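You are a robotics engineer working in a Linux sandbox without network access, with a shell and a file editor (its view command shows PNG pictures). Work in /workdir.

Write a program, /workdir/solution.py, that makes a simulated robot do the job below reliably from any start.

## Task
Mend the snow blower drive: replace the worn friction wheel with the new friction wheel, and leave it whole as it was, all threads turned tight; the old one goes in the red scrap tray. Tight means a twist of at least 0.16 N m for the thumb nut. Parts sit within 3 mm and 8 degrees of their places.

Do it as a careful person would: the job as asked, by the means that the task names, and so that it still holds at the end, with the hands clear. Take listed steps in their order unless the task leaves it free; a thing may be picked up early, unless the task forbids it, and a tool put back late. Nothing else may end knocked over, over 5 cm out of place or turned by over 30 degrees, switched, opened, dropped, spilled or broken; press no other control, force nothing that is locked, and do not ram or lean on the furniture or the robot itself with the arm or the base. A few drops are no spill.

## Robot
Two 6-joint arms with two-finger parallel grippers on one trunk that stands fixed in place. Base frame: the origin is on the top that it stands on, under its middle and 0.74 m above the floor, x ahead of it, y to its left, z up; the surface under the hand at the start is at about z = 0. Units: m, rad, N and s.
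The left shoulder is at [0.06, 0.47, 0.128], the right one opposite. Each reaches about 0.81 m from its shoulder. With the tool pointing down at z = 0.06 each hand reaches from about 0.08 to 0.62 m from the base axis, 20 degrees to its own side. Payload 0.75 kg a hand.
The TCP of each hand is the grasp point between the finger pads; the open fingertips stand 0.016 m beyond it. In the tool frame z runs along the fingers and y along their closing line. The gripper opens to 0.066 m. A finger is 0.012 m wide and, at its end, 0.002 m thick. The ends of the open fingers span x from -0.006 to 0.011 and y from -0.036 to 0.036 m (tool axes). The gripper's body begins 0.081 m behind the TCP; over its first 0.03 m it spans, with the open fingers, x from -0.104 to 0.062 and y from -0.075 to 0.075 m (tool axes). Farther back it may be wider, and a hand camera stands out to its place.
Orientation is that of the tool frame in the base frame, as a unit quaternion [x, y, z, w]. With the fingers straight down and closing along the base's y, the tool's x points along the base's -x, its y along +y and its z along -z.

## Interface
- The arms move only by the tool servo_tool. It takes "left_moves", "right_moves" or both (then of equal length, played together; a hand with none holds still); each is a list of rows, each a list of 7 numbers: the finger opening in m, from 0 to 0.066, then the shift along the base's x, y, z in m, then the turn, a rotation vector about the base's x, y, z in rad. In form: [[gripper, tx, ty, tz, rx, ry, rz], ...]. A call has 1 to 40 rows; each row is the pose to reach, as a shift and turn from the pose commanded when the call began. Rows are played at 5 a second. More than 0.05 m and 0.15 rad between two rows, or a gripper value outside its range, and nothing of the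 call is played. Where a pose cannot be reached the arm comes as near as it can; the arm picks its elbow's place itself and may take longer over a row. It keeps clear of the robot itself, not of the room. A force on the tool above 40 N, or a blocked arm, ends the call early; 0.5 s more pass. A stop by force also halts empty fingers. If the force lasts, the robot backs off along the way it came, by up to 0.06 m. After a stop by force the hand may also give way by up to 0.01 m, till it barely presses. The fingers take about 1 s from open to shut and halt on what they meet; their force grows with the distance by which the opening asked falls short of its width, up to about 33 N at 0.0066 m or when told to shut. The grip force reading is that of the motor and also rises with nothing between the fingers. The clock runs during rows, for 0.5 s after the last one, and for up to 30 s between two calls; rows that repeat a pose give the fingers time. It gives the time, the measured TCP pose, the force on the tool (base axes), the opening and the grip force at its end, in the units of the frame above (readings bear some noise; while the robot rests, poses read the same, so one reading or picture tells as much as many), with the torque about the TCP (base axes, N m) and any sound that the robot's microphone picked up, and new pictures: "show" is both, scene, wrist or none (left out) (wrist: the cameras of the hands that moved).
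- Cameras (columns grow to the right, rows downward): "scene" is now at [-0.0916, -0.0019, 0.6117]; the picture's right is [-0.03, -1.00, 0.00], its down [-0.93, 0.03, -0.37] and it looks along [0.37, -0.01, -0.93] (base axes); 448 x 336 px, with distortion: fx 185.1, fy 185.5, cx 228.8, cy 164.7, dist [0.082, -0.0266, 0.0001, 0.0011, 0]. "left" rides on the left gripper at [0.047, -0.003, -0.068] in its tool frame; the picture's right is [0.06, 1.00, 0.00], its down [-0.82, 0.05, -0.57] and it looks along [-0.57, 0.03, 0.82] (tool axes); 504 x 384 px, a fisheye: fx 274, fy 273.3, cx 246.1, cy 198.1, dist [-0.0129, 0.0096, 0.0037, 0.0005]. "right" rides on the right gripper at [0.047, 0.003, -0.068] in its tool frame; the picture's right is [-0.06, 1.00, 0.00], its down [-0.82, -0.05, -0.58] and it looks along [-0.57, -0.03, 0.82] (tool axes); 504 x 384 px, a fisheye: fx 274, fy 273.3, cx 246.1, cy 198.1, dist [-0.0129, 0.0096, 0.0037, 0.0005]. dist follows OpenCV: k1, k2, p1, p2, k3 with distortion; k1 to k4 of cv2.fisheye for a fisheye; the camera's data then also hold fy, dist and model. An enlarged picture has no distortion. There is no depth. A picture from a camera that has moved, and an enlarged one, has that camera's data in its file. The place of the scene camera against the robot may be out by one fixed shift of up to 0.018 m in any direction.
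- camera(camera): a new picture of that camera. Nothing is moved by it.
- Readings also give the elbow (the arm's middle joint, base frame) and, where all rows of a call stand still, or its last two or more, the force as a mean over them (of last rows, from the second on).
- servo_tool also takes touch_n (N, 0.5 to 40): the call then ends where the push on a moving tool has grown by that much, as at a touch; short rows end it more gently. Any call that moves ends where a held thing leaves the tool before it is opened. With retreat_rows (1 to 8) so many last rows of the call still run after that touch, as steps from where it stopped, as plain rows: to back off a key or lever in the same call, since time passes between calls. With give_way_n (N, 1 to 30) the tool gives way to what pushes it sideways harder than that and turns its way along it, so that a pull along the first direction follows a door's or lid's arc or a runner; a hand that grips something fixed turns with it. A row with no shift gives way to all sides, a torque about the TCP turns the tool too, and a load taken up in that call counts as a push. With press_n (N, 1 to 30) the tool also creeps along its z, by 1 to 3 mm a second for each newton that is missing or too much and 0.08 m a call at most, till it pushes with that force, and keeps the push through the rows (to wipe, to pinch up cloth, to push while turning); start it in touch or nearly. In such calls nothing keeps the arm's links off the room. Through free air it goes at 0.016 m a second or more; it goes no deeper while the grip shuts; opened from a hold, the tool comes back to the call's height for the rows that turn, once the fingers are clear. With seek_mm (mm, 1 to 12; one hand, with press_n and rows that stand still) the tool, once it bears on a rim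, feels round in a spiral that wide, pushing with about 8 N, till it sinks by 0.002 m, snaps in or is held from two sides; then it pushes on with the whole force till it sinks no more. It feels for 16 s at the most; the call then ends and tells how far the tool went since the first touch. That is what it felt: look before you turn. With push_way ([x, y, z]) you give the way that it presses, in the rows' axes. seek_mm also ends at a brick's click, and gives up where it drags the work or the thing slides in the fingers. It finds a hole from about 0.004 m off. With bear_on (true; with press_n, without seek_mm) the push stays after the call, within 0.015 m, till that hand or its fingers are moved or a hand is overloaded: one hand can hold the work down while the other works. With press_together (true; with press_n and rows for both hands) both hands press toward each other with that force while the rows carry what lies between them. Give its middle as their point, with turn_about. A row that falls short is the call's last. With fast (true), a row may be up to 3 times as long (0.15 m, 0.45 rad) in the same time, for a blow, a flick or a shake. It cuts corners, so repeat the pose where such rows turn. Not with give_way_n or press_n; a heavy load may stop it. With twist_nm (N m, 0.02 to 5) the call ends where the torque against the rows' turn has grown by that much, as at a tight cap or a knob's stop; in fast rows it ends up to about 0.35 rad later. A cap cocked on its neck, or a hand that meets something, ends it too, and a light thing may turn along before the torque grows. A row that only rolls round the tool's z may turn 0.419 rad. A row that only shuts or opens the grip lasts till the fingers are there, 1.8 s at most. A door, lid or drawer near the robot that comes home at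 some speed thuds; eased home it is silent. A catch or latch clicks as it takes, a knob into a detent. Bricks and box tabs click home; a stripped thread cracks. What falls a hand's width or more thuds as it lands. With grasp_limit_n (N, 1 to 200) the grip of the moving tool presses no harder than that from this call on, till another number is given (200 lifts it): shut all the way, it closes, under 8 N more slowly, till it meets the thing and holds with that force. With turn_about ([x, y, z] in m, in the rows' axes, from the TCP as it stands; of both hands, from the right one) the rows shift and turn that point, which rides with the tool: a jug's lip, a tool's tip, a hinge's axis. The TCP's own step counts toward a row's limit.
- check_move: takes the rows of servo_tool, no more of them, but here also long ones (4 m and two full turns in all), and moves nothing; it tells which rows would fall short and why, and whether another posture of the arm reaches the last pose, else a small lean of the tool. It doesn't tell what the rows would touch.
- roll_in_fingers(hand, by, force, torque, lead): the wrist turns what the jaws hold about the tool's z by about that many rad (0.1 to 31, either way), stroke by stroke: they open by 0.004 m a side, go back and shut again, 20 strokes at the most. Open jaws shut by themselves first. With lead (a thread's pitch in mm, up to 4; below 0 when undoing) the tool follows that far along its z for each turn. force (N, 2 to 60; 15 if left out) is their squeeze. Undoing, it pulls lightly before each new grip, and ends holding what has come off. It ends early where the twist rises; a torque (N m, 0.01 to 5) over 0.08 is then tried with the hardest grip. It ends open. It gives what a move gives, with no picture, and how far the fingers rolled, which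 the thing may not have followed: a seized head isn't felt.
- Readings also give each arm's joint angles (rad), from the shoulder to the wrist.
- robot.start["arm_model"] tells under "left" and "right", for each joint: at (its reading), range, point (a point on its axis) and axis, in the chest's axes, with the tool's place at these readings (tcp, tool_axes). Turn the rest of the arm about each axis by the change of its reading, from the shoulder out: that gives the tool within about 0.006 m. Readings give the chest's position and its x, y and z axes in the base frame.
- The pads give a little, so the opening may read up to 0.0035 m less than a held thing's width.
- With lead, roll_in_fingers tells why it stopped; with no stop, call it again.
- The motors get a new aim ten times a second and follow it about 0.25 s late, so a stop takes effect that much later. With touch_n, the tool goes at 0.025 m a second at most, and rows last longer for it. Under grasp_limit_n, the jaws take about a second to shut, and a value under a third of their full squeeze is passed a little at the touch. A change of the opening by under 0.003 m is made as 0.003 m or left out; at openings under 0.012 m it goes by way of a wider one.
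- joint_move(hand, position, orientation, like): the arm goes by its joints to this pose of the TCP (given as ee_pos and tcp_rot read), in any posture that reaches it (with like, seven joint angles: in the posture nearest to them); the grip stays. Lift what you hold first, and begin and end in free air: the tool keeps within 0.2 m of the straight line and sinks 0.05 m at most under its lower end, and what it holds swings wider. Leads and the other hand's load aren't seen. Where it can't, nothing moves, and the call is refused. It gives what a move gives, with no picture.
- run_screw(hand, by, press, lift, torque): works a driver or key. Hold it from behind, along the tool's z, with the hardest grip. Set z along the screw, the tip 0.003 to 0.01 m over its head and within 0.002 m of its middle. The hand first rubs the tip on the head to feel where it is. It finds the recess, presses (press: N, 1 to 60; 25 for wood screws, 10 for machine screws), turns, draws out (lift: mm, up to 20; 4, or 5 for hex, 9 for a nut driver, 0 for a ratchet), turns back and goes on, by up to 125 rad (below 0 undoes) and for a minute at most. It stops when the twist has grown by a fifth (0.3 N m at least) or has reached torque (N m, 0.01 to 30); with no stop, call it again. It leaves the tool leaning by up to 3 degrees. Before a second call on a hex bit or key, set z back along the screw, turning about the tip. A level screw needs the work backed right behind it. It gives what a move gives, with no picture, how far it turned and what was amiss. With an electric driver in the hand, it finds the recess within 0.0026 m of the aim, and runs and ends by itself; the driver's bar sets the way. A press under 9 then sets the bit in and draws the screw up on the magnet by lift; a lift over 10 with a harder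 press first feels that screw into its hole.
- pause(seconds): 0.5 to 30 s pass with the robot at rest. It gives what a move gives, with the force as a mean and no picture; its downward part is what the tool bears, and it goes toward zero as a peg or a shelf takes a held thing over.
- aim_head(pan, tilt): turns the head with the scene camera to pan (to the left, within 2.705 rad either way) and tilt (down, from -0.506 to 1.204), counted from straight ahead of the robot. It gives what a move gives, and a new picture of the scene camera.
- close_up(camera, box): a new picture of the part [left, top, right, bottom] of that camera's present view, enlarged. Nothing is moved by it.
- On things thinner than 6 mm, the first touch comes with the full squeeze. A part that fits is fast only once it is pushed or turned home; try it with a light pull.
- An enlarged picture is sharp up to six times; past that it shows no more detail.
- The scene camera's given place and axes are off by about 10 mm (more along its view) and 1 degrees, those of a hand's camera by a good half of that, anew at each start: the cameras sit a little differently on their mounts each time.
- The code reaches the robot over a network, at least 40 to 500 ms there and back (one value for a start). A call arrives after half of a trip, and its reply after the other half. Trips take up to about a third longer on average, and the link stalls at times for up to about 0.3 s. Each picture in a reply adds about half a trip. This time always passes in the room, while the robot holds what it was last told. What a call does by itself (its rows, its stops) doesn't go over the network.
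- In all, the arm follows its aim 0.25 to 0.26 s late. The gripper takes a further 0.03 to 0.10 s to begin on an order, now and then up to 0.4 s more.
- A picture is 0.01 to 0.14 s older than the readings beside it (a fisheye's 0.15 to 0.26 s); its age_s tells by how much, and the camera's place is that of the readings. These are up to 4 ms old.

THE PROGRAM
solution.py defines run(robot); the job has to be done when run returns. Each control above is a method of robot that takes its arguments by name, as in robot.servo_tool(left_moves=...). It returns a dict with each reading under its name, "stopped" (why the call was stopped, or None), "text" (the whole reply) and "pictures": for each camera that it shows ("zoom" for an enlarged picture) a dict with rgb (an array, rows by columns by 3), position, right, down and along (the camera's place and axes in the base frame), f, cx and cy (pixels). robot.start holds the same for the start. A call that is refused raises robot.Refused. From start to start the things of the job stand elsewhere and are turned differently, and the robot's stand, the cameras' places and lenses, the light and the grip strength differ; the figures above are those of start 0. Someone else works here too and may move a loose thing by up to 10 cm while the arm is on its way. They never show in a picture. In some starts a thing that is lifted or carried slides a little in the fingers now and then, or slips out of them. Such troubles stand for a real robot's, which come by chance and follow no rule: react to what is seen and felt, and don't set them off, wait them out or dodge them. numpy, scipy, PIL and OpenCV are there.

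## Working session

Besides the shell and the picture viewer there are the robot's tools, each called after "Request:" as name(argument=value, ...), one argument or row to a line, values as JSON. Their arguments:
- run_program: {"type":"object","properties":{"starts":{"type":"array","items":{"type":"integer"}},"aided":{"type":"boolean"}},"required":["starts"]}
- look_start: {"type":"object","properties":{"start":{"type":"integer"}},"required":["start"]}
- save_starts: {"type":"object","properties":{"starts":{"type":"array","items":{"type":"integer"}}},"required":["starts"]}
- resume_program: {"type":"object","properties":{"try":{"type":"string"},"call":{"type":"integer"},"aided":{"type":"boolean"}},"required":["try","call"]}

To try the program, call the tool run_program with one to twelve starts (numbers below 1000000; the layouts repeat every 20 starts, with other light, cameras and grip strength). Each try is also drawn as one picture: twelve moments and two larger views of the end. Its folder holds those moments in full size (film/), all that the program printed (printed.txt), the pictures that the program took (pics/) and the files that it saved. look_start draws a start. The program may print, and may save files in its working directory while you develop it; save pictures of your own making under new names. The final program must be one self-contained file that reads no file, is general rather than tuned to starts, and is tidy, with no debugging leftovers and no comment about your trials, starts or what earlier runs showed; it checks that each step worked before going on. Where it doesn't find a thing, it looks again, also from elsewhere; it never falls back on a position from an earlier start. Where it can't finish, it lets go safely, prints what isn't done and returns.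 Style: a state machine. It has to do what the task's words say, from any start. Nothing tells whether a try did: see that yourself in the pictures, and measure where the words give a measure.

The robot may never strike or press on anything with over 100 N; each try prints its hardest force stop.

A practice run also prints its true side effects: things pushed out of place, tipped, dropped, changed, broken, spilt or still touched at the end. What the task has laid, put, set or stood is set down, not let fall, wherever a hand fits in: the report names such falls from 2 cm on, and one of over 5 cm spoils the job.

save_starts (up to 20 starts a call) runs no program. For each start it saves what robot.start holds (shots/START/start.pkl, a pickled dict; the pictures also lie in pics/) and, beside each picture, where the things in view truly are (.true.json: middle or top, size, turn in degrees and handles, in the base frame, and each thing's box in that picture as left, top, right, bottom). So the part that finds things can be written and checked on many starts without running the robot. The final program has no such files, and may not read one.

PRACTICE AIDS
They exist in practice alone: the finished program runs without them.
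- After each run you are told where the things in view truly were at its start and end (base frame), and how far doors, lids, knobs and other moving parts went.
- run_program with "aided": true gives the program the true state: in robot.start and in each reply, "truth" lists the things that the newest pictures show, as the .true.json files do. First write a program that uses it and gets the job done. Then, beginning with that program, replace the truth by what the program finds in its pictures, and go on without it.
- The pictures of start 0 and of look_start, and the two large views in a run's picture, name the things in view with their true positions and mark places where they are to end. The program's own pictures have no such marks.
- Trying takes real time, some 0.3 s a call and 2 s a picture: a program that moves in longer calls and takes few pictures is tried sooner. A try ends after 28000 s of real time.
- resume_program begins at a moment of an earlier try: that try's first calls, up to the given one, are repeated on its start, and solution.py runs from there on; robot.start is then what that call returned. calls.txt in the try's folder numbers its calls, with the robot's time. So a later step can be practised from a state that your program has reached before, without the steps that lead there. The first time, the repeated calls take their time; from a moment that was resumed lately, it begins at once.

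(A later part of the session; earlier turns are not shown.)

```bash
cd /workdir/dev; cat p3_hand.py
```

```text
# ---------------------------------------------------------------- an arm with its gripper and camera

OPEN = 0.066
PAD, TIP = np.array([0.0015, 0.0, 0.009]), np.array([0.004, 0.0, 0.0152])
WRIST, ARM, STRETCH, FOLD = 0.2, 0.606, 0.595, 0.19
SWING_IN, SWING_OUT, ROLL, LEAST_BEND = 1.315, 1.1, 2.88, 0.3
HEADINGS = np.arange(-180, 180, 10) * DEG
JOINTS = [0, 1, 3, 4, 5, 6]
FRICTION_BAND = np.array([0.0045, 0.009, 0.007, 0.0025, 0.002, 0.003])
CAMERA_MOUNT = {'left': pose(turn([-0.4895, -0.4618, 1.4596]), [0.0470, -0.0028, -0.0690]),
                'right': pose(turn([-0.4688, -0.4982, 1.5750]), [0.0471, 0.0028, -0.0686])}


class Trouble(Exception):
    """A step did not work."""


def pointing_down(heading, lean=0.0):
    """Tool axes with the camera looking toward `heading`; `lean` swings the fingers that way, too."""
    ch, sh, cl, sl = np.cos(heading), np.sin(heading), np.cos(lean), np.sin(lean)
    return np.array([[-ch * cl, -sh, ch * sl], [-sh * cl, ch, sh * sl], [-sl, 0, -cl]])


def heading_of(tool):
    return np.arctan2(-tool[0, 1], tool[1, 1])


def lean_to_right(grasp):
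    """The lean of the tool that stands a thing upright which has this pose in the fingers."""
    return np.arctan2(-grasp[0, 2], -grasp[2, 2])


def pads_at(point, axes):
    """The tool pose that has the middle of its finger pads at a point."""
    return pose(axes, point - axes @ PAD)


def apart(A, B):
    return norm(difference(A, B) * (1, 1, 1, 0.1, 0.1, 0.1))


class Link:
    """The robot, with its newest readings."""

    def __init__(self, robot):
        self.robot, self.last, self.heard = robot, dict(robot.start), ''

    def call(self, name, **arguments):
        try:
            reply = getattr(self.robot, name)(**arguments)
        except self.robot.Refused as refusal:
            raise Trouble(f'{name} was refused: {refusal}')
        self.last.update(reply)
        self.heard += str(reply.get('heard') or '')
        return reply


class Hand:
    """Poses given to and by a hand are true ones: the motors' readings plus the error that its camera has seen."""

    def __init__(self, link, side):
        self.link, self.side = link, side
        model, chest = link.last['arm_model'][side], np.array(link.last['chest position'])
        self.zero = np.array(model['at'])[JOINTS]
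        self.hinges = np.array(model['point'])[JOINTS] + chest
        self.axes = unit(np.array(model['axis'])[JOINTS])
        self.tool_at_zero = pose(Rotation.from_matrix(np.array(model['tool_axes']).T).as_matrix(),
                                 model['tcp'] + chest)
        self.shoulder = self.hinges[1]
        self.mount = CAMERA_MOUNT[side]
        self.error, self.known_errors = np.zeros(6), []
        self.friction, self.sag, self.axis = np.zeros(6), np.zeros(3), UP
        self.opening = OPEN
        self.held = None

    # readings

    def read(self, name):
        return np.array(self.link.last[f'{self.side}_{name}'])

    @property
    def joints(self):
        return self.read('joint angles')[JOINTS]

    @property
    def reading(self):
        return pose(Rotation.from_quat(self.read('tcp_rot')).as_matrix(), self.read('ee_pos'))

    @property
    def tool(self):
        return displaced(self.reading, self.error)

    @property
    def height(self):
        return self.tool[2, 3]

    @property
    def underside(self):
        return (self.tool @ self.held.grasp)[2, 3]

    @property
    def twist(self):
        """The torque with which what is held resists a clockwise turn."""
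        return -self.read('torque') @ self.reading[:3, 2]

    @property
    def width(self):
        return float(self.read('width'))

    # reach

    def azimuth(self, tool):
        wrist = carry(tool, (0, 0, -WRIST)) - self.shoulder
        return np.arctan2(wrist[1], wrist[0])

    def roll(self, tool):
        return wrap(heading_of(tool) - self.azimuth(tool))

    def spare(self, *tools):
        """How far (m) these tool poses lie inside the arm's reach."""
        margins = []
        for tool in tools:
            wrist = carry(tool, (0, 0, -WRIST)) - self.error[:3] - self.shoulder
            wrist += np.cross(self.error[3:], WRIST * tool[:3, 2])
            inward, radius = np.arctan2(wrist[1], wrist[0]) * -np.sign(self.shoulder[1]), norm(wrist[:2])
            slope = np.arctan2(wrist[2], radius) - np.arccos(min(1, norm(wrist) / ARM))
            bend = np.arccos(np.r_[np.cos(slope) * unit(wrist[:2]), np.sin(slope)] @ tool[:3, 2])
            margins += [STRETCH - norm(wrist), radius - FOLD, norm(tool[:2, 3] - self.shoulder[:2]) - 0.85 * FOLD,
                        (SWING_IN - inward) * radius, (SWING_OUT + inward) * radius,
                        ROLL - abs(self.roll(tool) - self.error[5]), (bend - LEAST_BEND) * WRIST]
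        return min(margins)

    def eased(self, tool, about=None):
        """The tool pose, tilted as little as it takes about a point (the pads) to bring it into reach."""
        about = carry(tool, PAD) if about is None else about
        for angle in np.arange(0, 45) * DEG:
            tilts = [turn([angle * np.cos(a), angle * np.sin(a), 0]) for a in np.arange(0, 360, 15) * DEG]
            best = max((pose(tilt, about - tilt @ about) @ tool for tilt in tilts), key=self.spare)
            if self.spare(best) >= 0:
                return best
        raise Trouble(f'the {self.side} hand cannot reach {tool[:3, 3].round(2)}')

    def jacobian(self):
        T, axes, hinges = np.eye(4), [], []
        for axis, hinge, angle in zip(self.axes, self.hinges, self.joints - self.zero):
            axes.append(T[:3, :3] @ axis)
            hinges.append(carry(T, hinge))
            rot = turn(axis * angle)
            T = T @ pose(rot, hinge - rot @ hinge)
        return np.vstack([np.cross(axes, (T @ self.tool_at_zero)[:3, 3] - hinges).T, np.transpose(axes)])

    # moving

    def servo(self, rows, **options):
        before = self.joints
        reply = self.link.call('servo_tool', **{f'{self.side}_moves': np.asarray(rows, float).tolist()}, **options)
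        change = self.joints - before
        self.friction = np.where(np.abs(change) > 0.003, np.sign(change), self.friction)
        if self.held and (self.width < self.held.width - 0.005 or 'left the tool' in (reply['stopped'] or '')):
            part, self.held, self.opening = self.held, None, self.held.opening
            part.lose(self.tool @ part.grasp)
            raise Trouble(f'the {part.name} slipped out of the fingers')
        return reply

    def path(self, target, step):
        """Shifts and turns that lead straight to a tool pose, with the wrist rolling the way it can."""
        start = self.reading
        goal = pose(turn(-self.error[3:]) @ target[:3, :3], target[:3, 3] - self.error[:3])
        swings = [rotvec(T[:3, :3] @ pointing_down(heading_of(T)).T) for T in (start, goal)]
        twist = self.roll(goal) - self.roll(start) + self.azimuth(goal) - self.azimuth(start)
        shift = goal[:3, 3] - start[:3, 3]
        count = int(max(1, np.ceil(norm(shift) / step), np.ceil((abs(twist) + norm(swings[1] - swings[0])) / 0.135)))
        return [np.r_[shift * s, rotvec(turn(swings[0] * (1 - s) + swings[1] * s)
                                        @ pointing_down(heading_of(start) + twist * s) @ start[:3, :3].T)]
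                for s in np.arange(1, count + 1) / count]

    def move(self, target, step=0.025, exact=False, **options):
        """Goes straight toward a tool pose. `exact` first takes up the joints' friction, for fine moves."""
        path, leg = self.path(target, step), max(int(0.1 / step), 4 if self.held else 8)
        for _ in range(len(path) // leg):
            if len(path) > leg + 2:
                reply = self.servo([[self.opening, *way] for way in path[:leg]], **options)
                if reply['stopped']:
                    return reply
                path = self.path(target, step)
        before, friction = self.joints, self.friction
        if exact:
            J = self.jacobian()
            wanted = np.linalg.solve(J.T @ J + 1e-6 * np.eye(6), J.T @ path[-1])
            extra = FRICTION_BAND * (np.sign(wanted) - friction) * np.clip(np.abs(wanted) / 0.0015 - 0.4, 0, 1)
            path = [way + J @ extra * min(1, (k + 1) / 4) for k, way in enumerate(path + path[-1:] * 3)]
            path = path[:max(4, len(path) - 3)]
        reply = self.servo([[self.opening, *way] for way in (path + path[-1:])[:40]], **options)
        if exact:
            self.friction = np.clip(friction + (wanted + extra - (self.joints - before)) / FRICTION_BAND, -1, 1)
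        return reply

    def go(self, target, near=0.003, step=0.025):
        """Moves to a tool pose and corrects until it is there, level errors counting most."""
        for _ in range(5):
            reply = self.move(target, step, exact=True)
            if reply['stopped']:
                raise Trouble(f'the {self.side} hand was stopped on its way: {reply["stopped"]}')
            miss = norm(difference(target, self.tool) * (1, 1, 0.5, 0.05, 0.05, 0.05))
            if miss < near:
                break
        note('go', self, target)
        if miss > near + 0.006:
            raise Trouble(f'the {self.side} hand does not get to {target[:3, 3].round(2)}')

    def rise(self, height, step=0.01):
        """Lifts the tool straight up to at least this height, as far as the arm reaches."""
        if self.height < height:
            target = self.eased(moved(self.tool, UP * (height + 0.004 - self.height)))
            for _ in range(4):
                if self.height < height:
                    self.move(target, step, exact=True)

    def miss(self, target):
        """The level shift that brings the pads, or the underside of what they hold, over its place at a tool pose."""
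        point = self.held.grasp[:3, 3] if self.held else PAD
        return (carry(target, point) - carry(self.tool, point)) * (1, 1, 0)

    def sink(self, target, depth, **options):
        """One step down, steering toward a tool pose. The wrist sticks and jumps in small moves, so it is left
        to run on the way it goes, and the shoulder alone steers sideways."""
        start, miss, friction = self.reading[:3, 3], self.miss(target), self.friction[0]
        sideways = np.cross(UP, start - self.hinges[0])
        swing = miss @ sideways / (sideways @ sideways)
        slack = FRICTION_BAND[0] * (np.sign(swing) - friction) * (abs(swing) > 0.0006)
        steer, count = np.r_[miss + slack * sideways, (swing + slack) * UP], int(np.clip(depth / 0.004 + 1, 3, 39))
        rows = [[self.opening, *steer * min(1, k / 2) - np.r_[UP, 0, 0, 0] * depth * min(1, k / count)]
                for k in range(1, count + 2)]
        reply = self.servo(rows, **options)
        swung = (self.reading[:3, 3] - start) @ sideways / (sideways @ sideways)
        self.friction[0] = np.clip(friction + (swing + slack - swung) / FRICTION_BAND[0], -1, 1)
        return reply

    def approach(self, target):
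        """Comes straight down to a tool pose in steps that grow shorter, without ever backing up."""
        for _ in range(12):
            left = self.height - target[2, 3]
            if left < 0.0015:
                break
            if self.sink(target, max(0.0025, 0.45 * left))['stopped']:
                raise Trouble(f'the {self.side} hand was stopped on its way down')
            note('approach', self, target)

    def lower(self, target, force=4.0):
        """Goes down toward a tool pose until the tool bears on something; gives whether it does."""
        for attempt in range(8):
            before = self.height
            if before < target[2, 3] + 0.002:
                return False
            self.sink(self.tool if attempt else target, max(0.005, before - target[2, 3]), touch_n=force)
            note('lower', self, target)
            if attempt and before - self.height < 0.0012:
                break
        return True

    def wobble(self):
        """Bears down lightly and feels round in a small spiral, so that what is held slides off a chamfer."""
        down = [self.opening, 0, 0, -0.004, 0, 0, 0]
        spiral = [0.003 * min(1, k / 8) * np.exp(1j * k * np.pi / 4) for k in range(1, 17)]
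        self.servo([down] * 2 + [[self.opening, at.real, at.imag, *down[3:]] for at in spiral] + [down] * 2)
        note('wobble', self.underside)

    def ease_off(self):
        """Takes back the aim until the tool barely presses."""
        for _ in range(4):
            push = self.read('wrist_force')[2]
            if push > 6:
                self.shift(UP * min(0.012, push / 2500))

    def shift(self, way, **options):
        return self.servo([[self.opening, *way, 0, 0, 0]] * 2, **options)

    def grip(self, opening, rest=2):
        self.opening = min(opening, OPEN)
        self.servo([[self.opening, 0, 0, 0, 0, 0, 0]] * rest)

    def spin(self, angle, first=(), step=0.4, same_axis=False, **options):
        """Plays the rows `first`, then rolls the wrist (anticlockwise from above)."""
        rows = [np.array(row, float) for row in first] or [np.r_[self.opening, np.zeros(6)]]
        start, self.opening = rows[-1], rows[-1][0]
        if not same_axis:
            self.axis = turn(start[4:]) @ unit(self.sag - self.reading[:3, 2])
        for share in np.linspace(0, 1, int(abs(angle) / step) + 2)[1:]:
            rows.append(np.r_[start[:4], rotvec(turn(self.axis * angle * share) @ turn(start[4:]))])
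        return self.servo(rows + rows[-1:], **options)

    def spin_true(self, angle):
        """Rolls the wrist in free air and learns from its wobble how far the tool hangs off its aim."""
        before = -self.reading[:3, 2]
        self.spin(angle)
        wobble = -self.reading[:3, 2] - before
        self.sag += np.linalg.lstsq(turn(before * angle) - np.eye(3), wobble, rcond=1e-3)[0]
        self.sag *= min(1, 0.05 / (norm(self.sag) + 1e-9))
        note('sag', self, wobble)

    def pull(self, force=8.0):
        """Tries what the fingers hold with a light pull; gives whether it came away."""
        start = self.height
        for _ in range(3):
            reply = self.servo([[self.opening, 0, 0, 0.004 * k, 0, 0, 0] for k in range(1, 6)], touch_n=force)
            note('pull', self, start)
            if self.height > start + 0.008 or reply['stopped'] and self.height < start + 0.0035:
                break
        return self.height > start + 0.006

    def hold(self, part, place):
        """Takes in that the fingers have shut on a part, which centres it and squares it to their pads."""
        grasp = inverse(self.tool) @ place
        centre, axis = carry(grasp, part.grip * UP), grasp[:3, 2]
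        part.grasp = pose(onto(axis, axis * (1, 0, 1)), centre * (1, 0, 1)) @ pose(None, -centre) @ grasp
        self.held, part.state = part, 'held'

    def putting(self, place, heading, period=None):
        """The tool pose that sets what is held upright at a place, turned by whole periods toward a heading."""
        yaw = wrap(heading - heading_of(place @ inverse(self.held.grasp)))
        yaw -= wrap(yaw, period) if period else 0
        return place @ flat((0, 0, 0), yaw) @ inverse(self.held.grasp)

    # seeing

    def look(self):
        view = View(self.link.call('camera', camera=self.side)['pictures'][self.side])
        view.reading = view.place @ inverse(CAMERA_MOUNT[self.side])
        view.reading[:3, 3] = self.reading[:3, 3]
        view.tool = displaced(view.reading, self.error)
        view.place = view.tool @ self.mount
        view.fingers = list(finger_planes(self.width, self.mount))
        return view

    def calibrate(self):
        """Finds how the camera sits on the hand from the outline of the fingers; gives whether it did."""
        views, shapes = [], []
        for opening in (0.03, OPEN):
            self.grip(opening, rest=4)
            view = self.look()
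            view.place, view.fingers = self.mount, None
            views.append(view)
            shapes.append(finger_shape(self.width, self.mount))
        fit = Fit(views, shapes, np.eye(4), [0.004, 0.004, 0.007, 0.008, 0.008, 0.008], self.mount, slack=0.011)
        if fit.share() > 0.6:
            self.mount = inverse(fit.pose) @ self.mount
        return fit.share() > 0.6

    def correct(self, view, seen, true):
        """Takes in that a thing which truly has one pose was seen at another."""
        tool = true @ inverse(seen) @ view.tool
        self.error = difference(tool, view.reading)
        view.tool, view.place = tool, tool @ self.mount

    def remember(self):
        self.known_errors.insert(0, (self.tool, self.error))

    def recall(self, target):
        """Takes up the error that was measured nearest to a tool pose, turned with the shoulder."""
        if self.known_errors:
            tool, error = min(self.known_errors, key=lambda known: apart(target, known[0]))
            self.error = (error.reshape(2, 3) @ turn(UP * (self.azimuth(tool) - self.azimuth(target)))).ravel()

    def knows(self, target):
        return any(apart(target, tool) < 0.03 for tool, _ in self.known_errors)
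```

```bash
cd /workdir/dev; cat p4_bench.py
```

```text
# ---------------------------------------------------------------- the table, as the scene camera shows it

CELL = 0.005
GRID = np.stack(np.meshgrid(np.arange(-0.1, 0.7, CELL), np.arange(-0.75, 0.75, CELL), [0.0]), -1)[:, :, 0]


def cell(points):
    index = np.round((points[..., :2] - GRID[0, 0, :2]) / CELL).astype(int)[..., ::-1]
    return tuple(np.clip(index, 0, np.array(GRID.shape[:2]) - 1).T)


def distance_to(mask):
    return cv2.distanceTransform((~mask).astype(np.uint8), cv2.DIST_L2, 5) * CELL


def clutter(view):
    """Which cells of the table show anything but a plain surface."""
    image = np.log(cv2.GaussianBlur(view.rgb.astype(np.float32), (0, 0), 0.8) + 20)
    slope = np.hypot(cv2.Sobel(image, -1, 1, 0), cv2.Sobel(image, -1, 0, 1)).max(-1) / 8
    uv = view.project(GRID).astype(np.float32)
    return cv2.remap(slope, uv[..., 0], uv[..., 1], cv2.INTER_LINEAR, borderValue=1) > 0.035


def covered(view, at, radius, height):
    """Which cells of the table an upright cylinder hides."""
    eye = view.place[:3, 3]
    return np.any([norm((GRID + (eye - GRID) * z / eye[2] - at)[..., :2]) < radius
                   for z in np.linspace(0, height, 6)], axis=0)


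def level(T, z):
    return flat((T[0, 3], T[1, 3], z), yaw_of(T))


def around(step):
    """Level offsets to try, each with no turn: none, then two rings."""
    rings = [(radius, a) for radius, count in ((1, 6), (2, 9)) for a in np.arange(count) * 2 * np.pi / count]
    return [(step * radius * np.array([np.cos(a), np.sin(a), 0]), 0.0) for radius, a in [(0, 0)] + rings]


# ---------------------------------------------------------------- what is known of the things

CLEAR = 0.135
STROKE = 50 * DEG
PITCH, THREAD = 1.25 * MM, 7.5 * MM
# Room round a parked part, from ample to scant: to low things, to tall things and to the limit of the arm's reach.
MARGINS = ((0.035, 0.125, 0.04), (0.03, 0.1, 0.025), (0.025, 0.08, 0.01))


class Part:
    """`state` is fitted (on the drive, `raised` above its seat), held, lying (upright on the table), astray (any
    other way), lost or scrapped. Lengths are given in mm: `width` is where the fingers take it, `grip` the height
    of their pads on it, `seat` its place on the drive. `refuge` lists a place off the drive that has room for it."""

    def __init__(self, name, shape, radius, width, grip, seat):
        self.name, self.shape = name, shape
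        self.loose = FALLEN_NUT if shape is NUT else shape.without('hole')
        self.radius, self.width, self.grip = radius * MM, width * MM, grip * MM
        self.seat = np.array(seat) * MM
        self.opening = min(OPEN, self.width + 0.018)
        self.holes = 'hole' in shape.edges['tag']
        self.least = 0.55 if shape is PLATE else 0.7
        self.step = self.radius / 20 + 0.002
        self.gripper = gripper_points(self.opening)
        self.state, self.pose, self.grasp, self.refuge = 'fitted', None, None, []
        self.raised, self.tight, self.seen, self.counted = 0.0, False, False, False

    def middle(self, place):
        return carry(place, self.grip * UP)

    def tool(self, place, heading, lean=0.0):
        """The tool pose that holds the part where it is at `place`, with the pads flat on its sides."""
        axes, axis = pointing_down(heading, lean), place[:3, 2]
        closing = axes[:, 1]
        return pads_at(self.middle(place), onto(closing, closing - axis * (closing @ axis)) @ axes)

    def lose(self, place):
        """Takes in that the part is no longer known to be as it was; `place` is where to look first."""
        self.state, self.pose = 'lost', place
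        self.raised, self.tight, self.seen, self.counted = 0.0, False, False, False


class Bench:
    """Where the things are, how to find them and how a hand gets to them."""

    def __init__(self, robot):
        self.link = Link(robot)
        self.hands = [Hand(self.link, side) for side in ('right', 'left')]
        self.bearing = Part('bearing', BEARING, 20, 39, 7, (0, 0, 105))
        self.nuts = [Part('thumb nut', NUT, 14, 25.4, 26, (*at, 56)) for at in STUDS]
        self.plate = Part('clamp plate', PLATE, 62, 51.5, 11.5, (0, 0, 53))
        self.worn = Part('worn wheel', WORN, 76, 39.2, 16, (0, 0, 50))
        self.new = Part('new wheel', NEW, 76, 39.2, 16, (0, 0, 50))
        self.new.state = 'lying'
        self.parts = [self.bearing, *self.nuts, self.plate, self.worn, self.new]
        self.scene_shift = np.zeros(3)
        self.drive = self.tray = self.room = None
        self.busy = None

    # the drive

    def seat(self, part):
        return self.drive @ flat(part.seat + part.raised * UP)

    def drive_shape(self, without=None):
        shape = SHAFT
        if self.worn.state != 'fitted' and self.new.state != 'fitted':
            shape = shape + FLANGE
        hidden = ('hole', 'worn', 'new', 'hub') if self.plate.state == 'fitted' else ('hole',)
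        clamped = PLATE_ON_WORN if self.worn.state == 'fitted' else PLATE_ON_NEW
        for part in self.parts:
            if part.state == 'fitted' and part is not without:
                own = clamped if part is self.plate else part.shape.without(*hidden)
                shape = shape + own.shifted(*(part.seat + part.raised * UP) / MM)
        return shape

    def sight_drive(self, hand, view=None):
        """Learns the hand's error from how its camera sees the drive; gives the picture."""
        view = view or hand.look()
        others = [(hand.held.shape, view.tool @ hand.held.grasp)] if hand.held else []
        for slack in (0.005, 0.012):
            fit = Fit(view, self.drive_shape(), self.drive, slack * np.array([0.6, 0.6, 0.6, 3, 3, 3]),
                      pose(None, view.tool[:3, 3]), slack, others)
            note('drive', hand, view, fit)
            if fit.share() > 0.7:
                break
        if fit.share() < 0.55:
            raise Trouble('the drive does not look as it should')
        hand.correct(view, fit.pose, self.drive)
        hand.remember()
        return view

    def confirm(self, part, view):
        """Checks in a picture that a thumb nut or the bearing sits on the drive as it is thought to."""
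        seat = self.seat(part)
        fit = Fit(view, part.shape, seat, [0.0007, 0.0007, 0.003, 0.01, 0.01, 0.01], slack=0.004,
                  others=[(self.drive_shape(without=part), self.drive)])
        note('confirm', part, fit, seat)
        if fit.share() < 0.5 or norm((fit.pose - seat)[:3, 3]) > 0.004:
            part.lose(seat)
            raise Trouble(f'the {part.name} does not sit as it should')

    def meet_drive(self, hand):
        """A hand's first look at the drive, whose place only the scene camera has given so far."""
        view, shape = self.look_at(hand, self.drive[:3, 3] + 0.09 * UP, 0.1), self.drive_shape()
        found = search(view, shape, self.drive, 0.06, 0.003, np.arange(-10, 11, 5) * DEG)
        fit = max((Fit(view, shape, T, [0.01, 0.01, 0.01, 0.05, 0.05, 0.08], slack=0.01) for _, T in found),
                  key=Fit.share)
        note('meet', hand, view, fit)
        if fit.share() < 0.55 or fit.share('nut') < 0.5:
            raise Trouble('the hand camera does not find the drive')
        if not any(other.known_errors for other in self.hands):
            self.scene_shift = (fit.pose @ flat(0.15 * UP) - self.drive)[:3, 3] * (1, 1, 0)
            self.drive = moved(self.drive, self.scene_shift)
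        hand.correct(view, fit.pose, self.drive)
        hand.remember()

    def level_on(self, hand, view, seen, z):
        """Learns the hand's tilt and height from a thing that stands level at z; gives the thing's pose."""
        tilt, tcp = onto(seen[:3, 2], UP), view.tool[:3, 3]
        place = level(pose(tilt, tcp - tilt @ tcp) @ seen, z)
        hand.correct(view, seen, place)
        return place

    # the scene camera

    def scene(self):
        view = View(self.link.call('camera', camera='scene')['pictures']['scene'])
        view.place = moved(view.place, self.scene_shift)
        return view

    def scan(self, shape, step, yaws, least, what):
        """Finds a thing anywhere on the table; turns the head if it is not seen."""
        for pan in (0.0, -0.6, 0.6):
            if abs(self.link.last['head pan, tilt'][0] - pan) > 0.1:
                self.link.call('aim_head', pan=pan, tilt=1.2)
            view = self.scene()
            score, T = search(view, shape, flat((0.25, pan / 2, 0)), 0.45, step, yaws, 1)[0]
            note('scan', what, score, T)
            if score > least:
                return level(Fit(view, shape, T, [0.01, 0.01, 1e-4, 1e-4, 1e-4, 0.1], slack=0.008).pose, 0)
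        raise Trouble(f'the {what} is not to be seen')

    def scan_tray(self):
        self.tray = self.scan(TRAY, 0.01, np.arange(0, 90, 10) * DEG, 0.6, 'scrap tray')

    def map_room(self):
        """How far each cell of the table is from its edge or any thing, and from things that may be tall."""
        view = self.scene()
        marks = clutter(view) & ~covered(view, self.new.pose[:3, 3], 0.1, 0.02)
        known = covered(view, self.tray[:3, 3], 0.145, 0.025) | covered(view, self.drive[:3, 3], 0.095, 0.1)
        dense = cv2.blur((marks & ~known).astype(np.float32), (9, 9)) > 0.35
        dense = distance_to(distance_to(dense) > 0.04) > 0.04
        _, patches = cv2.connectedComponents((distance_to(marks) > 0.012).astype(np.uint8))
        table = patches == np.argmax(np.bincount(patches[(patches > 0) & (norm(GRID - self.drive[:3, 3]) < 0.3)]))
        ahead = [patches[cell(hand.shoulder * (1, 1.04, 1) + (x, 0, 0))] for hand in self.hands for x in (0.2, 0.26)]
        table |= np.isin(patches, ahead) & (patches > 0)
        self.room = distance_to(~table) + 0.012, distance_to(dense)

    def free_spot(self, hand, part, margins=MARGINS):
        """The free place nearest to the drive at which a hand can put a part down, if there is one."""
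        low, tall = self.room
        away = norm(GRID - self.drive[:3, 3])
        for to_low, to_tall, to_limit in margins:
            free = (low > part.radius + to_low) & (tall > to_tall) & (away > max(0.17, part.radius + 0.13))
            for other in self.parts:
                if other.state == 'lying' and other is not part:
                    free &= norm((GRID - other.pose[:3, 3])[..., :2]) > part.radius + other.radius + to_low + 0.005
            for point in GRID[free][np.argsort(away[free])]:
                tool = part.tool(flat(point), 0)
                if hand.spare(tool, moved(tool, CLEAR * UP)) > to_limit:
                    return [flat(point)]
        return []

    # getting about

    def use(self, hand):
        """Makes way for a hand; with None, leaves both at rest."""
        if self.busy not in (None, hand):
            self.rest(self.busy)
        self.busy = hand

    def rest(self, hand, ahead=0.0):
        hand.rise(0.17)
        hand.move(pose(pointing_down(0), hand.shoulder * (1, 1, 0) + (0.22 + ahead, 0, 0.29)))

    def travel(self, hand, target, near=0.004):
        """Goes to a tool pose, or as near to its tilt as the arm reaches, by way of a safe height."""
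        self.use(hand)
        safe = CLEAR + (max(0.016, norm(hand.held.grasp[:3, 3])) if hand.held else 0.016)
        way = difference(target, hand.tool)
        far = norm(way[:2]) > 0.03 or norm(way[3:]) > 0.3
        if far:
            hand.rise(safe)
            hand.recall(target)
            if target[2, 3] < safe - 0.01:
                hand.go(hand.eased(moved(target, UP * (safe - target[2, 3]))), near=0.02)
        hand.go(hand.eased(target), near)

    def look_at(self, hand, point, distance, heading=None):
        """A picture taken with the fingers pointing at a point from a distance above it."""
        tool = pose(None, point + distance * UP)
        tool[:3, :3] = pointing_down(hand.azimuth(tool) if heading is None else heading)
        hand.opening = OPEN
        self.travel(hand, hand.eased(tool @ pose(None, (0.2 * distance, 0, 0)), about=point), near=0.01)
        return hand.look()

    def crowding(self, tool):
        """How near the gripper's long side comes to things that may be tall, from 0 to 1."""
        gap = min(self.room[1][cell(carry(tool, (-0.104, y, -0.08)))] for y in (-0.07, 0.07))
        return max(0, 1 - gap / 0.06)

    def strain(self, hand, part, tool, lift=0.04):
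        """How awkward a tool pose at a part is, with what the gripper would meet there; infinite out of reach."""
        spare = hand.spare(tool, moved(tool, lift * UP))
        if spare < 0:
            return np.inf
        cost = abs(hand.roll(tool)) + 60 * max(0, 0.03 - spare) + 4 * self.crowding(tool)
        if part.state == 'astray' or tool[2, 3] < 0.05:
            things = [(self.drive_shape(without=part), self.drive), (TRAY_WALL, self.tray),
                      *((other.shape, other.pose) for other in self.parts
                        if other.state == 'lying' and other is not part)]
            cost += 0.5 * sum(shape.hides(carry(inverse(T) @ tool, part.gripper), 10 * UP).sum() for shape, T in things)
            cost += 0.2 * np.clip(1 - self.room[1][cell(carry(tool, part.gripper))] / 0.035, 0, 1).sum()
        return cost

    def effort(self, hand, part, place, heading, lean):
        """How awkward it is for a hand to hold a part at a place in this way; infinite if it cannot."""
        tool, offset = part.tool(place, heading, lean), (place - self.drive)[:2, 3]
        on_drive = norm(offset) < 0.08
        if on_drive and part in self.nuts and abs(wrap(heading - np.arctan2(*offset[::-1]), np.pi)) > STROKE:
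            return np.inf
        if on_drive and part.holes and abs(wrap(heading - yaw_of(place), THIRD)) > 30 * DEG:
            return np.inf
        return self.strain(hand, part, tool, CLEAR - place[2, 3] if on_drive else 0.04)

    def plan(self, part, start, ends, hands=None):
        """Picks the hand and the least lean that take a part from its place to one of `ends(hand)`.
        Gives the hand, the end and its tool poses at both."""
        choices = [(hand, end) for hand in hands or self.hands for end in ends(hand)]
        for size in np.arange(0, 36, 3) * DEG:
            options = []
            for (hand, end), lean in ((choice, lean) for choice in choices for lean in {size, -size}):
                locked = part.holes and end[2, 3] > 0.03
                later = HEADINGS + (yaw_of(end) - yaw_of(start)) * locked
                first, second = (np.array([self.effort(hand, part, place, heading, lean) for heading in choice])
                                 for place, choice in ((start, HEADINGS), (end, later)))
                a, b = [np.argmin(first + second)] * 2 if locked else (np.argmin(first), np.argmin(second))
                if np.isfinite(first[a] + second[b]):
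                    options.append((first[a] + second[b] + 4 * norm((end - start)[:2, 3]), hand, end,
                                    part.tool(start, HEADINGS[a], lean), part.tool(end, later[b], lean)))
            if options:
                note('plan', part, size, min(options, key=lambda option: option[0]))
                return min(options, key=lambda option: option[0])[1:]
        if part.state == 'lying':
            part.state = 'astray'
        raise Trouble(f'no hand can move the {part.name} from where it is')

    # loose parts

    def spot(self, hand, part, view):
        """The fit of a part that stands at or near its last place in a hand's picture, if it is there."""
        shape, tilt = part.shape.without('hole'), 0.03 if part.radius > 0.05 else 0.008
        spread = [0.006, 0.006, 0.003, tilt, tilt, 0.02]
        others = [other.pose for other in self.parts if other.state == 'lying' and other is not part]
        hiding = [(hand.held.shape, view.tool @ hand.held.grasp)] if hand.held else []
        fits = [Fit(view, shape, part.pose, spread, others=hiding)]
        if fits[0].share() < 0.75:
            fits += [Fit(view, shape, T, spread, others=hiding)
                     for _, T in search(view, shape, part.pose, 0.13, part.step, count=5)]
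        fits = [fit for fit in fits if all(norm((fit.pose - T)[:2, 3]) > 0.02 for T in others)]
        fit = max(fits, key=lambda fit: fit.share() - norm((fit.pose - part.pose)[:2, 3]), default=None)
        note('see', hand, view, fit, part)
        if fit is None or fit.share() < part.least:
            return None
        if part.holes:
            fit = Fit(view, part.shape, turn_to_holes(view, part.shape, fit.pose), spread, slack=0.002, others=hiding)
            note('holes', hand, view, fit, part)
        return fit

    def see(self, hand, part, view=None):
        """Finds a loose part with a hand's camera and takes the hand's tilt from it; gives whether it did."""
        view = view or hand.look()
        fit = self.spot(hand, part, view)
        if fit:
            part.pose = self.level_on(hand, view, fit.pose, part.pose[2, 3])
        return fit is not None

    def see_tray(self, hand):
        """Finds the tray with a hand's camera; gives the picture."""
        for _ in range(2):
            view = self.look_at(hand, self.tray[:3, 3], 0.17)
            found = search(view, TRAY, self.tray, 0.12, 0.006, np.arange(-20, 21, 5) * DEG)
            fit = max((Fit(view, TRAY, T, [0.01, 0.01, 0.004, 0.03, 0.03, 0.08]) for _, T in found), key=Fit.share)
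            note('tray', hand, view, fit)
            if fit.share() > 0.6:
                self.tray = self.level_on(hand, view, fit.pose, 0)
                hand.remember()
                return view
            self.rest(hand)
            self.scan_tray()
        raise Trouble('the hand camera does not find the scrap tray')

    def see_held(self, hand):
        """Measures how the part lies in the fingers; gives the picture."""
        part, view = hand.held, hand.look()
        if part.holes and not part.seen:
            part.grasp = inverse(view.tool) @ turn_to_holes(view, part.shape, view.tool @ part.grasp)
        for slack in (0.003, 0.009):
            fit = Fit(view, part.shape, view.tool @ part.grasp, slack * np.array([0.6, 0.2, 0.5, 4, 12, 6]),
                      view.tool @ pose(None, PAD), slack)
            note('held', hand, view, fit, part)
            if fit.share() > 0.7:
                break
        if fit.share() < 0.45:
            raise Trouble(f'the {part.name} does not lie in the fingers as it should')
        part.grasp = inverse(view.tool) @ fit.pose
        return view
```

```bash
cd /workdir/dev; cat p5_job.py
```

```text
# ---------------------------------------------------------------- handling the parts

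NUT_OPEN, ASTRIDE_SHAFT = 0.035, 0.026
TIGHT = 0.4
TRAY_FLOOR, STUD_TOP, HUB_TOP, SHAFT_TOP, BEARING_TOP = 0.004, 0.07, 0.074, 0.1195, 0.012


class Fitter(Bench):
    """Takes parts off the drive and puts them on."""

    def close_in(self, hand, part, tool):
        """Brings the open fingers down to a tool pose at a part on the drive, looking on the way."""
        for height in (CLEAR + 0.02, max(tool[2, 3] + 0.022, 0.112)):
            self.travel(hand, moved(tool, UP * (height - tool[2, 3])))
            view = self.sight_drive(hand)
        if not part.holes and part is not self.worn:
            self.confirm(part, view)
        hand.approach(tool)

    def clasp(self, hand, part, place):
        """Shuts the fingers on a part that stands at `place`."""
        hand.grip(0.0)
        note('clasp', hand, part)
        if abs(hand.width - part.width) > 0.004:
            hand.grip(part.opening)
            part.lose(place)
            raise Trouble(f'the fingers did not close on the {part.name}')
        hand.hold(part, place)

    def release(self, hand, state, opening=None):
        """Takes the push off the part that was set down, and lets go of it."""
        part = hand.held
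        hand.shift(0.002 * UP)
        hand.held, part.state = None, state
        hand.grip(opening or part.opening)
        note('release', hand, part)

    def lift_off(self, part, hand, tool):
        """Draws a part up off the shaft."""
        hand.opening = part.opening
        self.close_in(hand, part, tool)
        self.clasp(hand, part, self.seat(part))
        part.raised, part.seen = 0.0, False
        for height in (hand.underside + 0.025, CLEAR):
            hand.rise(hand.height + height - hand.underside, step=0.006)
        self.see_held(hand)

    def set_down(self, hand, place, heading):
        """Lowers the held part until it stands at a place, and lets go; gives False if the place is taken."""
        part = hand.held
        self.travel(hand, moved(hand.putting(place, heading), 0.05 * UP))
        view = self.see_held(hand)
        for other in self.parts:
            if other.state == 'lying' and norm((other.pose - place)[:2, 3]) < 0.13 + part.radius + other.radius:
                fit = self.spot(hand, other, view)
                if fit and norm((fit.pose - other.pose)[:2, 3]) > 0.02:
                    other.pose, other.seen = level(fit.pose, other.pose[2, 3]), False
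                    if norm((other.pose - place)[:2, 3]) < part.radius + other.radius + 0.03:
                        return False
        target = hand.putting(place, heading)
        hand.go(hand.eased(moved(target, 0.035 * UP)))
        hand.approach(moved(target, 0.016 * UP))
        if not hand.lower(moved(target, -0.02 * UP)) or hand.height > target[2, 3] + 0.014:
            raise Trouble(f'the {part.name} does not come to stand where it should')
        hand.error[2] -= hand.underside - place[2, 3]
        hand.remember()
        part.pose = level(hand.tool @ part.grasp, place[2, 3])
        self.release(hand, 'lying')
        hand.rise(hand.height + 0.05)
        if not self.see(hand, part):
            part.lose(part.pose)
            raise Trouble(f'the {part.name} does not stand where it was put')
        return True

    def park(self, hand):
        """Puts the held part down at a free place on the table."""
        part = hand.held
        for _ in range(3):
            for place in self.free_spot(hand, part):
                heading = min(HEADINGS, key=lambda heading: self.strain(hand, part, hand.putting(place, heading)))
                if self.set_down(hand, place, heading):
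                    return
        raise Trouble(f'there is no room for the {part.name}')

    def fetch(self, part, ends, hands=None):
        """Picks a part up from the table so that it can be brought to one of `ends(hand)`.
        Gives the hand, the end and the tool's heading there."""
        for _ in range(6):
            planned = part.pose
            hand, end, tool, goal = self.plan(part, planned, ends, hands)
            above = moved(goal, UP * (CLEAR - end[2, 3]))
            if part.holes and part.seen and end[2, 3] > 0.03 and not hand.knows(above):
                hand.opening = OPEN
                self.travel(hand, above)
                self.sight_drive(hand)
            hand.opening = OPEN
            self.travel(hand, moved(tool, 0.06 * UP))
            if not self.see(hand, part):
                part.lose(planned)
                raise Trouble(f'the {part.name} is not where it was')
            change, first, part.seen = difference(part.pose, planned), not part.seen, True
            if norm(change[:2]) < 0.015 and not (part.holes and (first or abs(wrap(change[5], THIRD)) > 8 * DEG)):
                break
        else:
            raise Trouble(f'the {part.name} does not stay in its place')
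        hand.opening = part.opening
        for height in (0.025, 0.0):
            aimed = part.pose
            target = pads_at(aimed[:3, 3] + (part.grip + height) * UP, tool[:3, :3])
            hand.go(target) if height else hand.approach(target)
            if height and (not self.see(hand, part) or norm((part.pose - aimed)[:2, 3]) > 0.008):
                raise Trouble(f'the {part.name} has moved')
        self.clasp(hand, part, part.pose)
        part.refuge = part.refuge or [part.pose]
        hand.rise(hand.height + 0.03)
        self.see_held(hand)
        return hand, end, heading_of(goal)

    def take(self, part, ends, hands=None):
        """Takes a part from the table or the drive; gives the same as `fetch`."""
        if part.state == 'lying':
            return self.fetch(part, ends, hands)
        hand, end, tool, goal = self.plan(part, self.seat(part), ends, hands)
        self.lift_off(part, hand, tool)
        return hand, end, heading_of(goal)

    def take_off(self, part):
        """Takes a part off the shaft and puts it down, where there is ample room if a hand has that."""
        ample = any(self.free_spot(hand, part, MARGINS[:1]) for hand in self.hands)
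        self.park(self.take(part, lambda hand: self.free_spot(hand, part, MARGINS[:1] if ample else MARGINS))[0])

    def scrap(self, part):
        """Sets a part down in the middle of the scrap tray."""
        def ends(hand):
            return [level(self.tray, TRAY_FLOOR)]

        hand = self.plan(part, self.seat(part) if part.state == 'fitted' else part.pose, ends)[0]
        self.see_tray(hand)
        part.refuge = ends(hand)
        hand, end, heading = self.take(part, ends, [hand])
        if not self.set_down(hand, end, heading):
            raise Trouble('something lies in the tray')
        self.check_scrapped(hand, part)

    def check_scrapped(self, hand, part):
        if not self.see(hand, part, self.see_tray(hand)) or norm((part.pose - self.tray)[:2, 3]) > 0.025:
            part.lose(part.pose)
            raise Trouble(f'the {part.name} does not lie in the tray')
        part.state = 'scrapped'

    def hover(self, hand, place, heading, height):
        """The tool pose that has the held part upright over a place, with its underside at a height."""
        return hand.putting(moved(place, UP * (height - place[2, 3])), heading, THIRD if hand.held.holes else None)

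    def take_aim(self, hand):
        """A look at the held part and, unless that hides it, at the drive."""
        view = self.see_held(hand)
        if not hand.held.holes:
            self.sight_drive(hand, view)

    def bring_over(self, hand, place, heading):
        self.travel(hand, self.hover(hand, place, heading, CLEAR))
        self.take_aim(hand)

    def feel_in(self, hand, place, heading, rim, floor, tries):
        """Lowers the held part at a place until its underside gets well past the height `rim`, toward `floor`.
        If it bears on the rim, it is lifted and tried at the next offset."""
        for shift, yaw in tries:
            aimed = moved(place, shift) @ flat((0, 0, 0), yaw)
            hand.go(self.hover(hand, aimed, heading, rim + 0.02))
            hand.approach(self.hover(hand, aimed, heading, rim + 0.012))
            self.take_aim(hand)
            hand.approach(self.hover(hand, aimed, heading, rim + 0.003))
            target = self.hover(hand, aimed, heading, floor - 0.004)
            hand.lower(target)
            for _ in range(2):
                if hand.underside > floor + 0.003:
                    hand.wobble()
                    hand.lower(target)
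            note('feel', hand, rim, floor, shift, yaw)
            if floor - 0.0035 < hand.underside < (rim + floor) / 2 or hand.underside < floor and floor > 0.08:
                return
            hand.rise(self.hover(hand, aimed, heading, rim + 0.01)[2, 3])
            self.see_held(hand)
        raise Trouble(f'the {hand.held.name} does not go on')

    def mount_disc(self, part):
        """Brings a wheel or the plate down over the shaft and the studs."""
        seats = [self.drive @ flat(part.seat, k * THIRD) for k in range(3)]
        hand, seat, heading = self.take(part, lambda hand: seats)
        self.bring_over(hand, seat, heading)
        if part is self.new:
            self.feel_in(hand, seat, heading, SHAFT_TOP, 0.088, around(0.002))
        yaws = np.array([0, 0, 1, -1, 2, -2, 3, -3]) * 1.2 * DEG
        rim = STUD_TOP if part is self.new else HUB_TOP
        self.feel_in(hand, seat, heading, rim, seat[2, 3], [(np.zeros(3), yaw) for yaw in yaws])
        self.release(hand, 'fitted')
        hand.rise(CLEAR + 0.02)
        self.sight_drive(hand)

    # thumb nuts

    def stroke(self, hand, nut):
        """The headings between which a hand turns a nut, with its fingers clear of the shaft."""
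        seat, options = self.seat(nut), []
        outward = np.arctan2(*(seat - self.drive)[1::-1, 3])
        for middle in (outward, outward + np.pi):
            tool = nut.tool(seat, middle)
            roll = hand.roll(tool) - hand.error[5]
            low, high = np.clip([roll - STROKE, roll + STROKE], 0.05 - ROLL, ROLL - 0.05) - roll + middle
            crowding = max(self.crowding(nut.tool(seat, heading)) for heading in (low, middle, high))
            options.append((3 * (low - high) + 4 * crowding + 0.5 * np.cos(middle), low, high))
        return min(options)[1:]

    def nut_hand(self, nut):
        def spare(hand):
            tool = nut.tool(self.seat(nut), self.stroke(hand, nut)[0] + 0.5)
            return min(0.015, hand.spare(tool, moved(tool, 0.04 * UP)))
        return max(self.hands, key=spare)

    def straddle(self, hand, nut, start, end):
        """Puts the open fingers round a nut at the heading `start`; gives that tool pose for a seated nut."""
        hand.opening = NUT_OPEN
        tool, other = (hand.eased(nut.tool(self.seat(nut), heading)) for heading in (start, end))
        self.travel(hand, moved(other, UP * (CLEAR + 0.02 - other[2, 3])))
        hand.spin_true(start - end)
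        self.close_in(hand, nut, tool)
        return moved(tool, -nut.raised * UP)

    def turn_nut(self, hand, nut, home, angle):
        """Grips a nut and turns it by one stroke."""
        fix = difference(moved(home, nut.raised * UP), hand.tool) / 2
        fix *= min(1, 0.1 / (norm(fix[3:]) + 1e-9))
        hand.spin(angle, [(NUT_OPEN, *fix), (0, *fix)])
        note('stroke', hand, nut, fix)
        if abs(hand.width - nut.width) > 0.005:
            hand.grip(NUT_OPEN)
            nut.lose(self.seat(nut))
            raise Trouble('the fingers missed the thumb nut')
        nut.raised = np.clip(nut.raised + PITCH * angle / (2 * np.pi), 0, THREAD)

    def tighten(self, hand, nut, home, angle):
        """One slow stroke. Where the nut begins to resist, the wrist goes on in small steps until the twist is
        enough, for a stop on torque turns it back a little. Gives whether the nut is tight."""
        def left():
            return abs(angle) - wrap(heading_of(home) - heading_of(hand.tool))

        self.turn_nut(hand, nut, home, 0.0)
        hand.spin(angle, step=0.1, same_axis=True, twist_nm=0.25)
        note('twist', hand, left())
        for _ in range(20):
            if hand.twist > TIGHT or left() < 8 * DEG:
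                break
            hand.spin(-5 * DEG, same_axis=True)
            note('twist', hand, left())
        nut.raised = max(0, nut.raised - PITCH * (abs(angle) - left()) / (2 * np.pi))
        return hand.twist > TIGHT

    def turn_back(self, hand, home):
        back = wrap(heading_of(home) - heading_of(hand.tool))
        hand.spin(back, [(NUT_OPEN, 0, 0, 0, 0, 0, 0)] * 2, same_axis=True)

    def unscrew(self, nut):
        """Turns a nut off its stud; ends holding it."""
        hand = self.nut_hand(nut)
        low, high = self.stroke(hand, nut)
        home = self.straddle(hand, nut, low, high)
        for _ in range(int(1.5 * THREAD / PITCH * 2 * np.pi / (high - low))):
            self.turn_nut(hand, nut, home, high - low)
            if nut.raised < THREAD:
                self.turn_back(hand, home)
                continue
            hand.hold(nut, self.seat(nut))
            if hand.pull():
                hand.rise(hand.height + 0.015)
                self.see_held(hand)
                return hand
            hand.held, nut.state = None, 'fitted'
            hand.shift(-0.005 * UP)
            self.turn_back(hand, home)
        raise Trouble('the thumb nut does not come off')

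    def place_nut(self, nut):
        """Sets a nut on the tip of its stud."""
        hand, seat, heading = self.fetch(nut, lambda hand: [self.drive @ flat(nut.seat + THREAD * UP)])
        self.bring_over(hand, seat, heading)
        self.feel_in(hand, seat, heading, STUD_TOP, seat[2, 3], around(0.0012))
        self.release(hand, 'fitted', NUT_OPEN)
        nut.raised, nut.counted = THREAD, True

    def screw(self, nut):
        """Runs a nut down, briskly while its turns are counted, and tightens it. If it will not, it is taken off."""
        hand = self.nut_hand(nut)
        low, high = self.stroke(hand, nut)
        home = moved(self.straddle(hand, nut, high, low), -0.001 * UP)
        for _ in range(int(1.5 * THREAD / PITCH * 2 * np.pi / (high - low))):
            if nut.counted and nut.raised > 0.45 * PITCH:
                self.turn_nut(hand, nut, home, low - high)
            elif self.tighten(hand, nut, home, low - high):
                hand.grip(NUT_OPEN)
                note('twist', hand, 0)
                nut.tight, nut.raised = True, 0.0
                return
            self.turn_back(hand, home)
        nut.raised = THREAD
        self.park(self.unscrew(nut))
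        raise Trouble('the thumb nut does not become tight')

    # the bearing

    def slip_on(self, part):
        """Sets the bearing on the end of the shaft."""
        hand, seat, heading = self.take(part, lambda hand: [self.drive @ flat(part.seat)])
        self.bring_over(hand, seat, heading)
        self.link.heard = ''
        self.feel_in(hand, seat, heading, SHAFT_TOP, 0.109, around(0.0015))
        self.release(hand, 'fitted')
        part.raised, part.tight = 0.0, 'snap' in self.link.heard
        hand.rise(CLEAR + 0.02)

    def push_home(self, part):
        """Pushes on the bearing with the fingertips, one each side of the shaft, until it snaps home."""
        hand, _, tool, _ = self.plan(part, self.seat(part), lambda hand: [self.seat(part)])
        tool = moved(tool, carry(self.seat(part), BEARING_TOP * UP) - carry(tool, TIP))
        hand.opening = ASTRIDE_SHAFT
        self.close_in(hand, part, moved(tool, 0.006 * UP))
        self.link.heard = ''
        if not hand.lower(moved(tool, -0.008 * UP)):
            raise Trouble('the fingertips miss the bearing')
        for force in (20, 26, 30):
            hand.servo([[hand.opening, 0, 0, 0, 0, 0, 0]] * 8, press_n=force)
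            note('press', hand)
            if 'snap' in self.link.heard:
                break
        else:
            hand.sink(tool, 0.03, touch_n=38)
            note('press', hand)
        hand.ease_off()
        hand.rise(CLEAR + 0.02)
        part.tight = 'snap' in self.link.heard
        if not part.tight:
            raise Trouble('the bearing does not snap home')
```

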